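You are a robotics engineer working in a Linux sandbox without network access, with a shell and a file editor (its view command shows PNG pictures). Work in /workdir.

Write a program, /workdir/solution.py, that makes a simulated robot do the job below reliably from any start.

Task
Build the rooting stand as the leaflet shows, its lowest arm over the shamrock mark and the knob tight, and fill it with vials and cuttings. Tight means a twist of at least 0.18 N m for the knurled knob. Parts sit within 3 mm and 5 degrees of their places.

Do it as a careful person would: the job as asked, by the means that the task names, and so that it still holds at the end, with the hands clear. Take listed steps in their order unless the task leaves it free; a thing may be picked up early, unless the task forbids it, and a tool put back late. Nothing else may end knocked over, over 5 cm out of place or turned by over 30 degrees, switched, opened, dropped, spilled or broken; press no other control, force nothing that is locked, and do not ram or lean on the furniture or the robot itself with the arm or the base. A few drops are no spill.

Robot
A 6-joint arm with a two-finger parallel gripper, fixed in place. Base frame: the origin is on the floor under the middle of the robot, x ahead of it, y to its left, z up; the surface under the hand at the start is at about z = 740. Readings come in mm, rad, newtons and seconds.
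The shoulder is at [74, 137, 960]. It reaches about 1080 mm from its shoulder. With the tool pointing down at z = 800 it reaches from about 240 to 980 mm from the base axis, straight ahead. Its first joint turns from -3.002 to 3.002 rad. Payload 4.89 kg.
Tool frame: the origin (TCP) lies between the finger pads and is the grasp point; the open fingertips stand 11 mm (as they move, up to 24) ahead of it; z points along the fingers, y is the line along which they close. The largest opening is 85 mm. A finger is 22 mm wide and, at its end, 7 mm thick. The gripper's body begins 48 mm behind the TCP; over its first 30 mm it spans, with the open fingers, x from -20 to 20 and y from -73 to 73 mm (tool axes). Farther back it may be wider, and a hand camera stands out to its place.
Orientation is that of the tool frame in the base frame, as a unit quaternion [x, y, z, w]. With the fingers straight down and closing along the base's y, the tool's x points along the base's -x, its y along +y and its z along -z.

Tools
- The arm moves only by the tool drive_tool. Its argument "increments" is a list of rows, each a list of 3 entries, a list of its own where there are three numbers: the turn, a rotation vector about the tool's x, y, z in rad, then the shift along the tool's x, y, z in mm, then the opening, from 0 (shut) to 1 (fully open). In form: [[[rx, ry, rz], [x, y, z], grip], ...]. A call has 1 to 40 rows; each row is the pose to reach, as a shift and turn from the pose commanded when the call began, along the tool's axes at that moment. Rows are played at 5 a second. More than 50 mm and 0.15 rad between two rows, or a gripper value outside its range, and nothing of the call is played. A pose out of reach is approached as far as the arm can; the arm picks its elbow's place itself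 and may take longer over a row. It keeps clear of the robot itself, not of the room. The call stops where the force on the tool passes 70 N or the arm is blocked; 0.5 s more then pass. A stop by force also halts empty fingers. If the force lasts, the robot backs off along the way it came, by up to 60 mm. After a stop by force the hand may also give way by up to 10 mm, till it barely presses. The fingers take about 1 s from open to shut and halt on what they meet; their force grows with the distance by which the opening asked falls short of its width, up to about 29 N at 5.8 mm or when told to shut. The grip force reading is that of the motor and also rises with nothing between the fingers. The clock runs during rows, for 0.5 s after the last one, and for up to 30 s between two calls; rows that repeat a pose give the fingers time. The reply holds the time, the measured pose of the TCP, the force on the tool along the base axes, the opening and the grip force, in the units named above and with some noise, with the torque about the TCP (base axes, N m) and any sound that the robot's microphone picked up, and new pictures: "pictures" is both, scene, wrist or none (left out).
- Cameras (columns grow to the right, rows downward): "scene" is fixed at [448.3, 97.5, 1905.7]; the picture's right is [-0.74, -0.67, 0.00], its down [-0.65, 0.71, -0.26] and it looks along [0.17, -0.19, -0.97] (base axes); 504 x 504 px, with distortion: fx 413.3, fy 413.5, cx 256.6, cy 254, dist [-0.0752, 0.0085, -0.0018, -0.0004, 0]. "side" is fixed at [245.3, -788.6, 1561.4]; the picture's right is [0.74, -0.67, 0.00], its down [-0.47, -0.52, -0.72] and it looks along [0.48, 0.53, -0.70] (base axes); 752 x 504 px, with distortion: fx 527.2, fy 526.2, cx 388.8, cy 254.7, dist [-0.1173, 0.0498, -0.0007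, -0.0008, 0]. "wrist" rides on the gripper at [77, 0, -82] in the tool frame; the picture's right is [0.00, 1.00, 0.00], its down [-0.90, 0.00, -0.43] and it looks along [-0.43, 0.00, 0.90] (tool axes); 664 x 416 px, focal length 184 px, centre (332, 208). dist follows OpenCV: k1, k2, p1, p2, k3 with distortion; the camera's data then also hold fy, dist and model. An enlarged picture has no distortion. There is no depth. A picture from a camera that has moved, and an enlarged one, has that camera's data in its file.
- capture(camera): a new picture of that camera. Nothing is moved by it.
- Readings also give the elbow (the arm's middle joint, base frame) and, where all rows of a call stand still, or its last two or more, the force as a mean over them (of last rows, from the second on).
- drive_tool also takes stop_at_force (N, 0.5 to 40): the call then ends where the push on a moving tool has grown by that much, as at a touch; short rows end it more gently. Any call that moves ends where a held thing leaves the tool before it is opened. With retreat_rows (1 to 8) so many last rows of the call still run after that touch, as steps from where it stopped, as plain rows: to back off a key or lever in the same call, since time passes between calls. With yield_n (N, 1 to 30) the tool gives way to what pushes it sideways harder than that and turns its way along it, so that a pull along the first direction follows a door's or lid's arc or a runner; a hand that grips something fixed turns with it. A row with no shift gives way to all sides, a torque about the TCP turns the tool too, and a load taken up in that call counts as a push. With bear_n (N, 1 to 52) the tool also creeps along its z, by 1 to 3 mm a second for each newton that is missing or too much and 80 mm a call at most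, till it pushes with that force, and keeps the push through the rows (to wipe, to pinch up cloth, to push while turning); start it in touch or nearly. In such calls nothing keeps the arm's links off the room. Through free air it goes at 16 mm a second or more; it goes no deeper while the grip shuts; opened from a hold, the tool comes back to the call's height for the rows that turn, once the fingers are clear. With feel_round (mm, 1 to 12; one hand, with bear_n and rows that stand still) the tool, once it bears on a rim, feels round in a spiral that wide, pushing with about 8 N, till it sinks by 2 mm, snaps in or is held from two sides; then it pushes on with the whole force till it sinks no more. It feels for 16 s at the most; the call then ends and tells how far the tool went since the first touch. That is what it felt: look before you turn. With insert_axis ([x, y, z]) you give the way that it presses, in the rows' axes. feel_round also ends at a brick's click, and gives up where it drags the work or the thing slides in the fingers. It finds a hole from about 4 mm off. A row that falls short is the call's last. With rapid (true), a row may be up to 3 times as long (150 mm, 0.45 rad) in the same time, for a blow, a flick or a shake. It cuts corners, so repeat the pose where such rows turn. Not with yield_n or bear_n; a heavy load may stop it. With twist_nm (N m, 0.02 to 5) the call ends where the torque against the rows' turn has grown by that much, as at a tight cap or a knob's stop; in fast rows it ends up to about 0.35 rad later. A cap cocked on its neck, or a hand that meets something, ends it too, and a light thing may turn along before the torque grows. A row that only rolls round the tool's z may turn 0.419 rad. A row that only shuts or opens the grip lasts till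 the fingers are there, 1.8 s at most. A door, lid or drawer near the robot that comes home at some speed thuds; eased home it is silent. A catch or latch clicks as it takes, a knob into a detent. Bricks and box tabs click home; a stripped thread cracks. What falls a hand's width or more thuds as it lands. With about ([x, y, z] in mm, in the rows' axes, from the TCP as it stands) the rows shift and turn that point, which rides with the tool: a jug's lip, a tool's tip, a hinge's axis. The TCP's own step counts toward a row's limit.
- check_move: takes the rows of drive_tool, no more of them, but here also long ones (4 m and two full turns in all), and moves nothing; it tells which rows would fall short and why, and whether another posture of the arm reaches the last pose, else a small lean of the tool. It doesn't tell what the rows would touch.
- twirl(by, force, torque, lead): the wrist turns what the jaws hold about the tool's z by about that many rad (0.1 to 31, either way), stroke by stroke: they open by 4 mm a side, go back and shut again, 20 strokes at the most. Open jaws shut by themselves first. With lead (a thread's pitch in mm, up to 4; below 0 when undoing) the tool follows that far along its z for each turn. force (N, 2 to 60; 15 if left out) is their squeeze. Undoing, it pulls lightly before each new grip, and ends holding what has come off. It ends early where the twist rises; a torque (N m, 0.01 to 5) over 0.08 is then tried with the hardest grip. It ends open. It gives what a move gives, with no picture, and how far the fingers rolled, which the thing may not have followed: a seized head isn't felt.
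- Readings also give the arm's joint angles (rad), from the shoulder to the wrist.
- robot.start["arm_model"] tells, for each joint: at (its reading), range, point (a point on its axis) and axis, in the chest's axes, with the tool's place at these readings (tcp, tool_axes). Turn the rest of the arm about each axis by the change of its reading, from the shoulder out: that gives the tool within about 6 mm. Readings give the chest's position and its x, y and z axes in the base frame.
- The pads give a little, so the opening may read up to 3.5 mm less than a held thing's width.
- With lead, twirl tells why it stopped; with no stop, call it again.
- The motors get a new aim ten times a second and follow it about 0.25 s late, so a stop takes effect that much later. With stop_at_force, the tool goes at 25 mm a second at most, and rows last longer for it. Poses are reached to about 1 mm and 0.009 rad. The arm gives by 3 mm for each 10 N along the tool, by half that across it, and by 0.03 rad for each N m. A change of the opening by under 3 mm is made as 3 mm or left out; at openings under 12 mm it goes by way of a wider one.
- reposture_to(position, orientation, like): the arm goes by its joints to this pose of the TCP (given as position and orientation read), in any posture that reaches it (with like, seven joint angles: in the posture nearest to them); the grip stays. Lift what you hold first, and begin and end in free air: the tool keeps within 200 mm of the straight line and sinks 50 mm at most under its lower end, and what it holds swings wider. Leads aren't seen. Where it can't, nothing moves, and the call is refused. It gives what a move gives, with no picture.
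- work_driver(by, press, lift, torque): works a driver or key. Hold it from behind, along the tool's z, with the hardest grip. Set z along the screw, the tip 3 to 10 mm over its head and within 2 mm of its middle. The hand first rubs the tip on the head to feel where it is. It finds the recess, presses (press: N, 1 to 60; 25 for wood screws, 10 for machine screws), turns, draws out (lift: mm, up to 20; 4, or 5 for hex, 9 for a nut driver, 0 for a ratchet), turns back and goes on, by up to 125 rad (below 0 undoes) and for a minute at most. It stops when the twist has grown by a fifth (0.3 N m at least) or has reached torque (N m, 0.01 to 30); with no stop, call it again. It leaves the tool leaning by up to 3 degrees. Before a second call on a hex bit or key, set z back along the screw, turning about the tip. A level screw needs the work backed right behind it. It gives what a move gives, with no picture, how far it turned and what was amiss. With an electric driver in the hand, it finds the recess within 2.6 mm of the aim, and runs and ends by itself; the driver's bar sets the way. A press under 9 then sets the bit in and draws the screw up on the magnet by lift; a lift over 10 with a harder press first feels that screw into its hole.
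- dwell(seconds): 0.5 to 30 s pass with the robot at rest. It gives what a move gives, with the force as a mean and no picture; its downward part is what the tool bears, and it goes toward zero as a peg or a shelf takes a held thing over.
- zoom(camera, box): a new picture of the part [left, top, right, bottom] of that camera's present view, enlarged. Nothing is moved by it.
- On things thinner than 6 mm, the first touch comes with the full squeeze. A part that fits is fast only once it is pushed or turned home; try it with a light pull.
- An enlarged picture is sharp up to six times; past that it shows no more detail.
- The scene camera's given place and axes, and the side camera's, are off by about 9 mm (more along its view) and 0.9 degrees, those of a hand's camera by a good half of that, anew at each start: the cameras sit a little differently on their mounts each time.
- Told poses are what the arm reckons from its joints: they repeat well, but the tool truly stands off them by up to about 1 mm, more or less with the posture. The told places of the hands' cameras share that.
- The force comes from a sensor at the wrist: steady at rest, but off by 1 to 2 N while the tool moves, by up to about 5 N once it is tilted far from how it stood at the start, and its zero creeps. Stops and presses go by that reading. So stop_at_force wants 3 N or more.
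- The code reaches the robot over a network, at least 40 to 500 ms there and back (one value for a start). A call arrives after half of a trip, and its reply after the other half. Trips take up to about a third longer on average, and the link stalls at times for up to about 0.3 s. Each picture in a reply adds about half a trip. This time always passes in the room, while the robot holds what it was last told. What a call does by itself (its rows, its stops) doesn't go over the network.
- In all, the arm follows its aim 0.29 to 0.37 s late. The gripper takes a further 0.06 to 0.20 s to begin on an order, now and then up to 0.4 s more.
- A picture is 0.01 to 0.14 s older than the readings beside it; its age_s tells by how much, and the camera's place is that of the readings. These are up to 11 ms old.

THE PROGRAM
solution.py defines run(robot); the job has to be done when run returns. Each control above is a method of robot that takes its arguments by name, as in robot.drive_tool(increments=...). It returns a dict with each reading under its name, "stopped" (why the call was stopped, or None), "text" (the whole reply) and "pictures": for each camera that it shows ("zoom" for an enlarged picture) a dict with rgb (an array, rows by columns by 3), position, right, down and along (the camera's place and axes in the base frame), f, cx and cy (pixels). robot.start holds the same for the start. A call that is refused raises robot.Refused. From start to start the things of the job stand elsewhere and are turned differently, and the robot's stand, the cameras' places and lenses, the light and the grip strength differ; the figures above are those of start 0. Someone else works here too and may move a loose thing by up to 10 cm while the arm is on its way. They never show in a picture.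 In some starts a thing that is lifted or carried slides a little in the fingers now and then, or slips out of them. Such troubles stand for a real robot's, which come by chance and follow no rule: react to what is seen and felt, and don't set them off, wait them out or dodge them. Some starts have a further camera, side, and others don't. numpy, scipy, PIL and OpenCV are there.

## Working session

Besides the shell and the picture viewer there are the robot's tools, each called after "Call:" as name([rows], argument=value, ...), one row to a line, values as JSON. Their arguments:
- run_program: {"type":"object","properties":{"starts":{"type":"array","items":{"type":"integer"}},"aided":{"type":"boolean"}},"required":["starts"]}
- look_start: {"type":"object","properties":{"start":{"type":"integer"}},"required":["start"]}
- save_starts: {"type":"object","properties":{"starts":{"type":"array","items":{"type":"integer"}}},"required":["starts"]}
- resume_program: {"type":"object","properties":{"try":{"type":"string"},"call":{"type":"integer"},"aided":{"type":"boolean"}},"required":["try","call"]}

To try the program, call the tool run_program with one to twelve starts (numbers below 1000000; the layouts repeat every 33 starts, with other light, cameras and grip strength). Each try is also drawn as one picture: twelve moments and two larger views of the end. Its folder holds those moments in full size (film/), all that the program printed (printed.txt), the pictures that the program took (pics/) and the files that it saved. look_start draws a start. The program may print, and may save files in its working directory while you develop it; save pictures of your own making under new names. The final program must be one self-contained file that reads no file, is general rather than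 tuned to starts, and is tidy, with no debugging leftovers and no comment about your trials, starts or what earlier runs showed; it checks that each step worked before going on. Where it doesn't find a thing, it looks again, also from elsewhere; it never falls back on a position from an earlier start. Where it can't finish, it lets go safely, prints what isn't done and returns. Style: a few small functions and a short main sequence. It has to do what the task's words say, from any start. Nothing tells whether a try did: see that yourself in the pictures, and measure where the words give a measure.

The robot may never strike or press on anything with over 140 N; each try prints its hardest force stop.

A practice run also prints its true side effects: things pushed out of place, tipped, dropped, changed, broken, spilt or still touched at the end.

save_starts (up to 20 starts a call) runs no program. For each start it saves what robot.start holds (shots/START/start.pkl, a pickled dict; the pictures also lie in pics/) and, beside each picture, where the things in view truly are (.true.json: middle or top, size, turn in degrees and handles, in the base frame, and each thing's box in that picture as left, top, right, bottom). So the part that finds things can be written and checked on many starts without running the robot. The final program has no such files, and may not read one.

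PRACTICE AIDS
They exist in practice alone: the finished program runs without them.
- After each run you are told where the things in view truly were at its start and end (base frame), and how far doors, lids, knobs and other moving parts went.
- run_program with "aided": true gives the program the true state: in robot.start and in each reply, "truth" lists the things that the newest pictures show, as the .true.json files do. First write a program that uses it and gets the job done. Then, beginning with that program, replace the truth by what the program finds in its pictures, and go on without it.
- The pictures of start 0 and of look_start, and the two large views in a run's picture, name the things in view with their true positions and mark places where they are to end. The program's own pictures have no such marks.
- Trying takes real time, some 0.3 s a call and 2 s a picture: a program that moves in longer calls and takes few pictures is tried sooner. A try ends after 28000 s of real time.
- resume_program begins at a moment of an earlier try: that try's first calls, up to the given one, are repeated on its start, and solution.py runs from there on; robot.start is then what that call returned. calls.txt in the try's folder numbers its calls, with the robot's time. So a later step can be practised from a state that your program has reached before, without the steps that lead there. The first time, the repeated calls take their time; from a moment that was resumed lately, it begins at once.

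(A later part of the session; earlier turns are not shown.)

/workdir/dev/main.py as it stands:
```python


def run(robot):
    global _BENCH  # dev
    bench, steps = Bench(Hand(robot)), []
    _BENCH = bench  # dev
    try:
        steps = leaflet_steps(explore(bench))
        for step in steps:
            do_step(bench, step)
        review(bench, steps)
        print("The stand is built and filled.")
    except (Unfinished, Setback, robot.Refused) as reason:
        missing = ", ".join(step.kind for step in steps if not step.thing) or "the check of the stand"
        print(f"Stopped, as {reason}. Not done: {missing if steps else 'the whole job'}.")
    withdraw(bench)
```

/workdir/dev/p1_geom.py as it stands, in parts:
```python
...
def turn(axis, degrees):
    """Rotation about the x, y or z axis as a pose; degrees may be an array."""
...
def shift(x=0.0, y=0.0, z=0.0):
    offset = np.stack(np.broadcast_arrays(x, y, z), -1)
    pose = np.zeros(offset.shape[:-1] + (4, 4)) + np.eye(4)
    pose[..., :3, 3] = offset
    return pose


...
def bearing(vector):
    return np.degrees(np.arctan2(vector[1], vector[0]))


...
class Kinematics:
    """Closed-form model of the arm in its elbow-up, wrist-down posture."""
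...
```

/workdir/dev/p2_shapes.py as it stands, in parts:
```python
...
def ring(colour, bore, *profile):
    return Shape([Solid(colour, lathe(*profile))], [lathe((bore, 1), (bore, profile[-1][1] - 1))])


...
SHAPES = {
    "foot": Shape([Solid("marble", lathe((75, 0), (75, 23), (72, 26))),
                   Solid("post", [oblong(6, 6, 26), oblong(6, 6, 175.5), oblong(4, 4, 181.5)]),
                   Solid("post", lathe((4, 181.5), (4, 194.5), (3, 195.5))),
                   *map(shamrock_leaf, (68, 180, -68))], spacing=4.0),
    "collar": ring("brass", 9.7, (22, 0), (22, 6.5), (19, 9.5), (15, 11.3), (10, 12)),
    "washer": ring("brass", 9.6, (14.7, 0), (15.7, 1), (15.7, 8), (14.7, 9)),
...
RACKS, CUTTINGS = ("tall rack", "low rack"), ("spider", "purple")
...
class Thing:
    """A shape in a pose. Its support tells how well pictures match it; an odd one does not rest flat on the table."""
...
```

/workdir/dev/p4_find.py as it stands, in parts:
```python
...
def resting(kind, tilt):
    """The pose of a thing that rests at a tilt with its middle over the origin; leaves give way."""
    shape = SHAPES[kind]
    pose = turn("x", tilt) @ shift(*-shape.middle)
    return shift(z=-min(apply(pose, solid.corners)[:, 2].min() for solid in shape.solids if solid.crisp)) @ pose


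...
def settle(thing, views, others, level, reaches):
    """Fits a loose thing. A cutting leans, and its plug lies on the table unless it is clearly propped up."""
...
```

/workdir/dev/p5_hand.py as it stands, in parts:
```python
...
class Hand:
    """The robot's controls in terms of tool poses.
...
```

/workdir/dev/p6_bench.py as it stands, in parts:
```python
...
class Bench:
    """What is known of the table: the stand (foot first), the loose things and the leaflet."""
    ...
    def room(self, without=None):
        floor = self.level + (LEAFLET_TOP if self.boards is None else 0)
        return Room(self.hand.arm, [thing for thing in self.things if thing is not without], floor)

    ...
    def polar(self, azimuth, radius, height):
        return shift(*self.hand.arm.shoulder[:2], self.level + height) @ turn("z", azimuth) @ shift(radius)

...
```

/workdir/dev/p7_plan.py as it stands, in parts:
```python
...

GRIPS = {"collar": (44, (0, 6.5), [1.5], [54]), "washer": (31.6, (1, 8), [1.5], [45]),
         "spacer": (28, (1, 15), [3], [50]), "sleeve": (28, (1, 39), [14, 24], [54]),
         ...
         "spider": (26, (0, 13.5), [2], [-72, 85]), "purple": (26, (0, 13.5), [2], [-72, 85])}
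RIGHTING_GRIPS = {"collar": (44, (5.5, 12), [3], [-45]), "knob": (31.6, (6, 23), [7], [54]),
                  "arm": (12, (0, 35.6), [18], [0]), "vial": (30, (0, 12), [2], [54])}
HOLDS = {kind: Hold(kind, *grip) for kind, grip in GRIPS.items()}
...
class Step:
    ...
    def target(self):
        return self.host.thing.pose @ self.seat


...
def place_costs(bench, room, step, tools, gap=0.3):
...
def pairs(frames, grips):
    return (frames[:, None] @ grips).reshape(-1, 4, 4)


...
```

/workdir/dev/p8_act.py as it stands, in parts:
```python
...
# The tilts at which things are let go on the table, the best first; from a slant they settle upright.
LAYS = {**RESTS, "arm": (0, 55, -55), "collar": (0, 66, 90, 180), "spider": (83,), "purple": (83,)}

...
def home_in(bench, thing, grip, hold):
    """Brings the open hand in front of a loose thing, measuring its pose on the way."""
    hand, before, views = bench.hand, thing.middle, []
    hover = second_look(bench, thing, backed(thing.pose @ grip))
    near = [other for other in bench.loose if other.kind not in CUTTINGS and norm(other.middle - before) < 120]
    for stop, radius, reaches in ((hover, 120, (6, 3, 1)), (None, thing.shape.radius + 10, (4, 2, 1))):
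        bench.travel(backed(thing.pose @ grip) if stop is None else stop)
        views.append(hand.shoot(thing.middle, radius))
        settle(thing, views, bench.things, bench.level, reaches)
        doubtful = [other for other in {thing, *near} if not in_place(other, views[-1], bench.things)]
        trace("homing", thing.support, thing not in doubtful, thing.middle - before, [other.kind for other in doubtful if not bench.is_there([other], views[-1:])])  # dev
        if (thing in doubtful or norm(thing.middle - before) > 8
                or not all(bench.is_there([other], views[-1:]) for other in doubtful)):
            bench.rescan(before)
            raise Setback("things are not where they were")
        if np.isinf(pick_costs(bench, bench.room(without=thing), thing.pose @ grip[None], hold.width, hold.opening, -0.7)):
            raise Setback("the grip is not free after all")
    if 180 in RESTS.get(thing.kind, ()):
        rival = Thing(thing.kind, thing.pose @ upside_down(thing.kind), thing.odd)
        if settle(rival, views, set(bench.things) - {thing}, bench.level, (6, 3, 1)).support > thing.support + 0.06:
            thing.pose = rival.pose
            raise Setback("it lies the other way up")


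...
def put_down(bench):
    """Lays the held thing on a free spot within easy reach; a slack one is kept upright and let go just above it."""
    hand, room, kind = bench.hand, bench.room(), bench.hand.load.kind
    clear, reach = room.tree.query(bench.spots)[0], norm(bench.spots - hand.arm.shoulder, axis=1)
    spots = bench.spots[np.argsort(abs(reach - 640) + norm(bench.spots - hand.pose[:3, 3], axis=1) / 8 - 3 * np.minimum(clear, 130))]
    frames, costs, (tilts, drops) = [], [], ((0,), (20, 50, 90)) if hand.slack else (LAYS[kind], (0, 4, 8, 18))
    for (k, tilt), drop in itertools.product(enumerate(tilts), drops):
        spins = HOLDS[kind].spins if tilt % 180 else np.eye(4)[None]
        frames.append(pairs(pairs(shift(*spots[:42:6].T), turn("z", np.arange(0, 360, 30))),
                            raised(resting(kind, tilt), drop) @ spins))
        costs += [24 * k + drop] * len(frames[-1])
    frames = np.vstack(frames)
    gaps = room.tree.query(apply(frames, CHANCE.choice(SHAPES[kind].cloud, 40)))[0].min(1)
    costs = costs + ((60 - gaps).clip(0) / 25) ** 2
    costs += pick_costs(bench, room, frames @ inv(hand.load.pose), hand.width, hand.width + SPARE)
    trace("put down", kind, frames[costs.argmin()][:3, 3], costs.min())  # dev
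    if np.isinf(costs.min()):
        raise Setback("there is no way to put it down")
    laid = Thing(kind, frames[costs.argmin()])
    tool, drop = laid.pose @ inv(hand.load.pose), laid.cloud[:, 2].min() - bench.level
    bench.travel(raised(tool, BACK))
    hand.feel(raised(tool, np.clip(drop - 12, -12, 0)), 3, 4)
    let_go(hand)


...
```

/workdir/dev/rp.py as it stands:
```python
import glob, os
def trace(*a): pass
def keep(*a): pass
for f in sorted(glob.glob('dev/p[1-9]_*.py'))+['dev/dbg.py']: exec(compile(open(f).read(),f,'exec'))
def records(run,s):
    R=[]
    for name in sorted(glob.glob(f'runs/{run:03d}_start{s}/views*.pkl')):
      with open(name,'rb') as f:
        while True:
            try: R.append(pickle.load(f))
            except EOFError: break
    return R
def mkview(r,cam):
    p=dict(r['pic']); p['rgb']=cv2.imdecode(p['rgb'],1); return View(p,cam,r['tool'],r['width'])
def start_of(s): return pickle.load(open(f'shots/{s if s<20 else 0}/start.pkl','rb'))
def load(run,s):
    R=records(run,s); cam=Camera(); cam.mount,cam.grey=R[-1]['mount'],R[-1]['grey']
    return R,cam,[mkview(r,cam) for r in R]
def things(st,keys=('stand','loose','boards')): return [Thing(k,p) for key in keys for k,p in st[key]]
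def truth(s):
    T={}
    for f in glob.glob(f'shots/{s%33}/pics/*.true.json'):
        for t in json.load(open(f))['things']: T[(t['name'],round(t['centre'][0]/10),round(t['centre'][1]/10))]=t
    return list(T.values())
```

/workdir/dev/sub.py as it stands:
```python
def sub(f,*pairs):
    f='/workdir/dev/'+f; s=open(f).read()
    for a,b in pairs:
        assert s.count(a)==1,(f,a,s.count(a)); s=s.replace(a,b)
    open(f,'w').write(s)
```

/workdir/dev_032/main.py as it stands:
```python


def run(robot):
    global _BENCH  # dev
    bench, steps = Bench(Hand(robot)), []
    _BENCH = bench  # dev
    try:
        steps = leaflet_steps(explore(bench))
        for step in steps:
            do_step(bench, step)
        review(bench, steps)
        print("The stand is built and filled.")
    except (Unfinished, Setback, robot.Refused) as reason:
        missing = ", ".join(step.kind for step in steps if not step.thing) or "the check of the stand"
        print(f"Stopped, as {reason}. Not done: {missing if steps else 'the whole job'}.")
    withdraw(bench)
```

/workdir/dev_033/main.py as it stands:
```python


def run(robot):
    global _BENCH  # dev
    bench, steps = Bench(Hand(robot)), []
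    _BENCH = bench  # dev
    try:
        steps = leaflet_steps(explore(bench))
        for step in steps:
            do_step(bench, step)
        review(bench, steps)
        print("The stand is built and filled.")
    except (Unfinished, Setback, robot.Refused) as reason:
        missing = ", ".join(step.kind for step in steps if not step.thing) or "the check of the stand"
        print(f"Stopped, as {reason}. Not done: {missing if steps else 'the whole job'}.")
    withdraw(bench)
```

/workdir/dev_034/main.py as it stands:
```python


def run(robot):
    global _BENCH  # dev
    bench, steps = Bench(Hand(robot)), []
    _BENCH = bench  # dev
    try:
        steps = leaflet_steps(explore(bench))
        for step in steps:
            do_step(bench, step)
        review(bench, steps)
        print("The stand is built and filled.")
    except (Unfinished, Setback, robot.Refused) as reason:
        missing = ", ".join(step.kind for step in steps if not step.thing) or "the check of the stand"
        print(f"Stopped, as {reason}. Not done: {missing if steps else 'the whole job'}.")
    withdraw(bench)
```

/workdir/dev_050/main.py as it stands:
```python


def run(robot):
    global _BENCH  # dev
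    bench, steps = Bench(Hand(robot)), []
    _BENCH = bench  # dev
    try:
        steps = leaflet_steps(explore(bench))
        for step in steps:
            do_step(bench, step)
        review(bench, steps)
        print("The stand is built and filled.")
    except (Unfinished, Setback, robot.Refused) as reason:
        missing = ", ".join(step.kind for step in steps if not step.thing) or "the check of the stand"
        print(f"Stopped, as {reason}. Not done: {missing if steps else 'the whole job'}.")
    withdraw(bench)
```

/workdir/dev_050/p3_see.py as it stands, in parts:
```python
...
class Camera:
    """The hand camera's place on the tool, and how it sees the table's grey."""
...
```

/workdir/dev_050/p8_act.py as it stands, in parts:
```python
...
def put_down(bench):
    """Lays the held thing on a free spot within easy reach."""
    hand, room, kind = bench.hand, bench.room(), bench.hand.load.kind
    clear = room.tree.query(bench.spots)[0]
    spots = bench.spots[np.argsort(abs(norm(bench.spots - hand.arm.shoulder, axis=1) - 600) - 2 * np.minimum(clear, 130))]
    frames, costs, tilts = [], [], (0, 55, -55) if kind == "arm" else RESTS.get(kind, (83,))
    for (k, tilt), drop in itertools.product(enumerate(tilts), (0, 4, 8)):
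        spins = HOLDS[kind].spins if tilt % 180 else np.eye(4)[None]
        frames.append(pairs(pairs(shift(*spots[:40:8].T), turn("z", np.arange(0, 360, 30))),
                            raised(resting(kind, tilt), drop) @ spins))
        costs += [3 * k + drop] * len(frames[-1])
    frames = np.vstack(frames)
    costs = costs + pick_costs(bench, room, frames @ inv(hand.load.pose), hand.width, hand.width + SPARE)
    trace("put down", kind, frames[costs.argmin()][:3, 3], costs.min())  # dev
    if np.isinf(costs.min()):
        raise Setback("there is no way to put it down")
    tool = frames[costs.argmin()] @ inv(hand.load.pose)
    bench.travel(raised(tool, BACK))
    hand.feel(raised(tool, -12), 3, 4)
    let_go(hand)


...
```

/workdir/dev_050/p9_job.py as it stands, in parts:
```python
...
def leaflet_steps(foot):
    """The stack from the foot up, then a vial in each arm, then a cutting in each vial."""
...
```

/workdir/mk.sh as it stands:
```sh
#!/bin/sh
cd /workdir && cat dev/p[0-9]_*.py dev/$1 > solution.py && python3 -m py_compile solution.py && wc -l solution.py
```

View /workdir/pics/a.png

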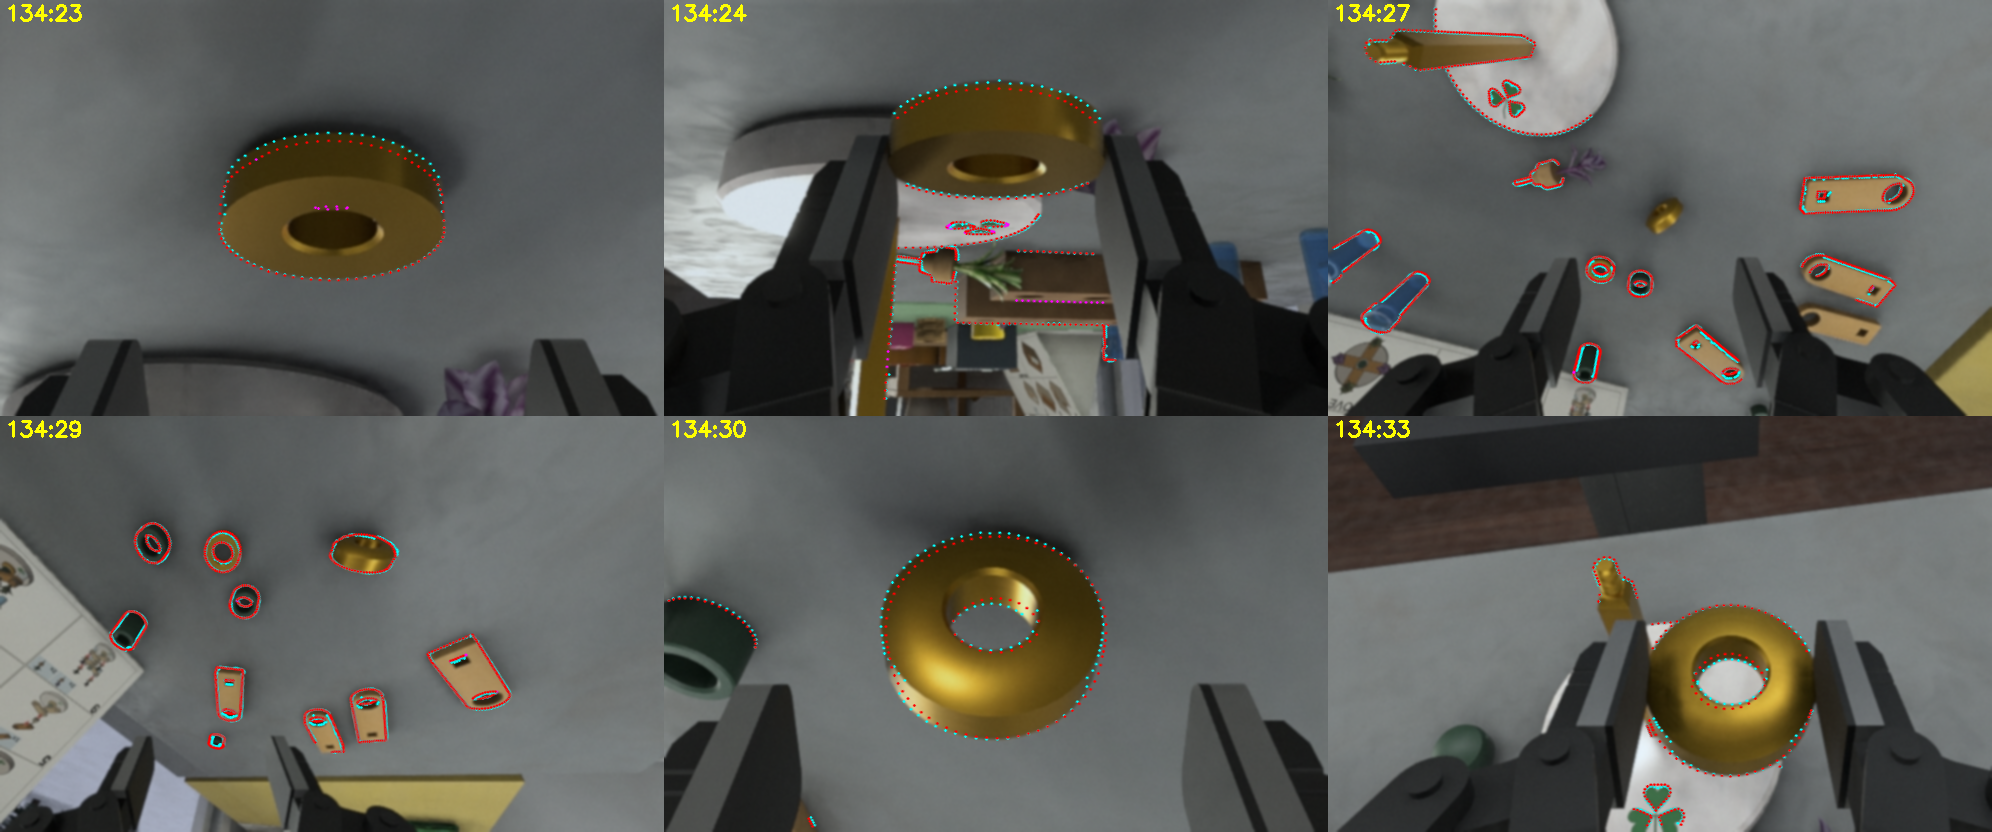

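```bash
cd /workdir && python3 - <<'E'
exec(open('dev/sub.py').read())
sub('p7_plan.py',('[3], [-45])','[3], [54])'))
sub('p8_act.py',('"collar": (0, 66, 90, 180)','"collar": (0, 90, 180)'),('(0, 4, 8, 18)','(0, 4, 8)'),('24 * k + drop','9 * k + drop'))
E
python3 dev/t58.py collar knob | grep " 180 \|knob 90"
cat > dev/t62.py <<'E'
exec(open('dev/rp.py').read())
C=[]
for d in ['runs/062_start134']+sorted(glob.glob('runs/060_start*'))+['runs/050_start72','runs/050_start36','runs/051_start74']:
    R=records(int(d[5:8]),int(d.split('start')[1])); k=min(r['n'] for r in R if r['load']); r=R[k-2]
    cam=Camera(); cam.mount,cam.grey=r['mount'],r['grey']; V=[mkview(R[n],cam) for n in (k-2,k-1)]
    T=things(r['state']); t=[t for t in T if t.kind=='collar'][0]; C.append((V,t.middle,[o for o in T if o is not t],r['state']['level']))
for bore,prof in ((9.7,((22,0),(22,6.5),(19,9.5),(15,11.3),(10,12))),(9.7,((22,0),(22,7.5),(19,10),(15,11.5),(10,12))),(9.7,((22,0),(22,8.5),(19,10.5),(15,11.6),(10,12))),(9.3,((22,0),(22,8.5),(19,10.5),(15,11.6),(10,12))),(9.3,((22,0),(22,9.3),(19,11),(15,11.8),(10,12)))):
    SHAPES['collar']=ring('brass',bore,*prof); S=[]
    for V,m,O,lv in C:
        S.append([settle(Thing('collar',shift(*m[:2],lv)@resting('collar',t)),V,O,lv,(6,3,1)).support for t in (0,180)])
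    S=np.array(S); d=S[:,1]-S[:,0]
    print(bore,prof[1],'flipped',S[0].round(2),'upright mean',S[1:].mean(0).round(2),'worst d',np.sort(d[1:])[::-1][:4].round(2))
E
python3 dev/t62.py
```

```text
collar 180 (600, 250) ['h2 tool54', 'down90@-12', 'h0 tool36', 'seated'] 1
collar 180 (440, 200) ['h2 tool54', 'down90@-12', 'h0 tool36', 'seated'] 1
collar 180 (850, -200) ['h2 tool54', 'down90@-12', 'h0 tool36', 'seated'] 1
knob 90 (600, 250) ['h0 tool27', 'down90@-12', 'h0 tool45', 'down0@-12', 'h0 tool0', 'seated'] 6
knob 90 (440, 200) ['h0 tool36', 'down90@-12', 'h0 tool45', 'down0@-12', 'h0 tool0', 'seated'] 6
knob 90 (850, -200) ['h0 tool18', 'down90@-12', 'h0 tool45', 'down0@-12', 'h0 tool0', 'seated'] 7
knob 180 (600, 250) ['h2 tool54', 'down90@-12', 'h0 tool45', 'down0@-12', 'h0 tool0', 'seated'] 8
knob 180 (440, 200) ['h2 tool54', 'down90@-12', 'h0 tool45', 'down0@-12', 'h0 tool0', 'seated'] 8
knob 180 (850, -200) ['h2 tool54', 'down90@-12', 'h0 tool45', 'down0@-12', 'h0 tool0', 'seated'] 8
9.7 (22, 6.5) flipped [0.54 0.7 ] upright mean [0.67 0.55] worst d [-0.01 -0.05 -0.06 -0.08]
9.7 (22, 7.5) flipped [0.59 0.74] upright mean [0.78 0.56] worst d [-0.12 -0.14 -0.17 -0.17]
9.7 (22, 8.5) flipped [0.63 0.78] upright mean [0.84 0.56] worst d [-0.16 -0.21 -0.23 -0.25]
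9.3 (22, 8.5) flipped [0.62 0.79] upright mean [0.87 0.57] worst d [-0.17 -0.23 -0.23 -0.27]
9.3 (22, 9.3) flipped [0.68 0.82] upright mean [0.87 0.59] worst d [-0.17 -0.23 -0.25 -0.26]
```

```bash
cd /workdir && python3 - <<'E'
exec(open('dev/sub.py').read())
sub('p2_shapes.py',('ring("brass", 9.7, (22, 0), (22, 6.5), (19, 9.5), (15, 11.3), (10, 12))','ring("brass", 9.3, (22, 0), (22, 8.8), (19, 10.7), (15, 11.7), (10, 12))'))
sub('p7_plan.py',('"collar": (44, (0, 6.5), [1.5], [54])','"collar": (44, (0, 8.5), [1.5], [54])'),('(44, (5.5, 12), [3], [54])','(44, (3.5, 12), [2], [54])'))
sub('p8_act.py',("thing.support + 0.06","thing.support + 0.04"))
E
cat > dev/t63.py <<'E'
exec(open('dev/t58.py').read().split("if __name__")[0])
h=HOLDS['collar']; print([(round(bearing([-g[2,2],g[2,0]])),round(c,1)) for g,c in zip(h.grips[:8],h.costs[:8])])
rng=np.random.default_rng(1); plain=Kinematics.own_gaps
for trial in range(36):
    robot=types.SimpleNamespace(start=st); hand=Hand(robot); bench=Bench(hand)
    az,rad=rng.uniform(-20,70),rng.choice((370,400,450,500,600,720)); yaw=rng.uniform(0,360)
    foot=Thing('foot',bench.polar(az,rad,0)@turn('z',yaw)); bench.stand=[foot]; bench.boards=[]; out={}
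    for n,s in enumerate(leaflet_steps(foot)):
        hold=HOLDS[s.kind]; room=bench.room()
        if s.kind in CUTTINGS or s.kind in('arm','vial'):
          for own in (1,0):
            Kinematics.own_gaps=plain if own else (lambda self,q,p: np.full(p.shape[:-1],999.))
            G=hold.grips[:30]; c=place_costs(bench,room,s,pairs(s.target@hold.spins,G)).reshape(-1,len(G))
            out.setdefault(n,[]).append((c.min(0)+hold.costs[:30]).min())
        s.thing=Thing(s.kind,s.target); bench.stand.append(s.thing)
    print(round(az),rad,round(yaw),'worst %.1f'%max(v[0] for v in out.values()),{n:np.round(v,1).tolist() for n,v in out.items() if v[0]>v[1]+.7},flush=True)
E
timeout 560 python3 dev/t63.py
```

```text
[(54, np.float64(1.5)), (45, np.float64(1.7)), (99, np.float64(1.9)), (90, np.float64(1.9)), (63, np.float64(1.9)), (63, np.float64(2.0)), (81, np.float64(2.0)), (108, np.float64(2.0))]
26 600 52 worst 1.5 {}
65 720 112 worst 1.5 {}
18 400 147 worst 2.4 {}
29 600 10 worst 1.4 {}
48 720 119 worst 1.5 {}
51 500 109 worst 1.4 {}
21 720 145 worst 1.4 {}
-2 370 94 worst 1.9 {}
48 370 175 worst 2.7 {}
68 400 346 worst 1.6 {}
45 400 100 worst 1.6 {}
-6 500 349 worst 1.3 {}
26 400 224 worst 1.7 {}
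50 370 221 worst 1.9 {}
63 450 190 worst 1.6 {}
21 370 22 worst 1.4 {}
38 600 213 worst 1.7 {}
3 720 302 worst 2.2 {}
26 600 271 worst 1.3 {}
-7 500 295 worst 1.3 {}
41 600 69 worst 1.3 {}
52 600 69 worst 1.3 {}
-13 400 310 worst 1.5 {}
59 720 170 worst 1.6 {}
5 720 232 worst 1.5 {}
45 370 301 worst 1.3 {}
5 450 230 worst 1.3 {}
52 400 347 worst 1.6 {}
-6 370 322 worst 1.7 {}
18 450 212 worst 1.5 {}
-18 450 331 worst 1.7 {}
54 600 319 worst 1.5 {}
39 400 277 worst 1.3 {}
-1 400 299 worst 1.3 {}
-14 600 59 worst 1.5 {}
14 600 114 worst 1.5 {}
```

```bash
cd /workdir && ./mk.sh main.py
```

```text
1740 solution.py
```

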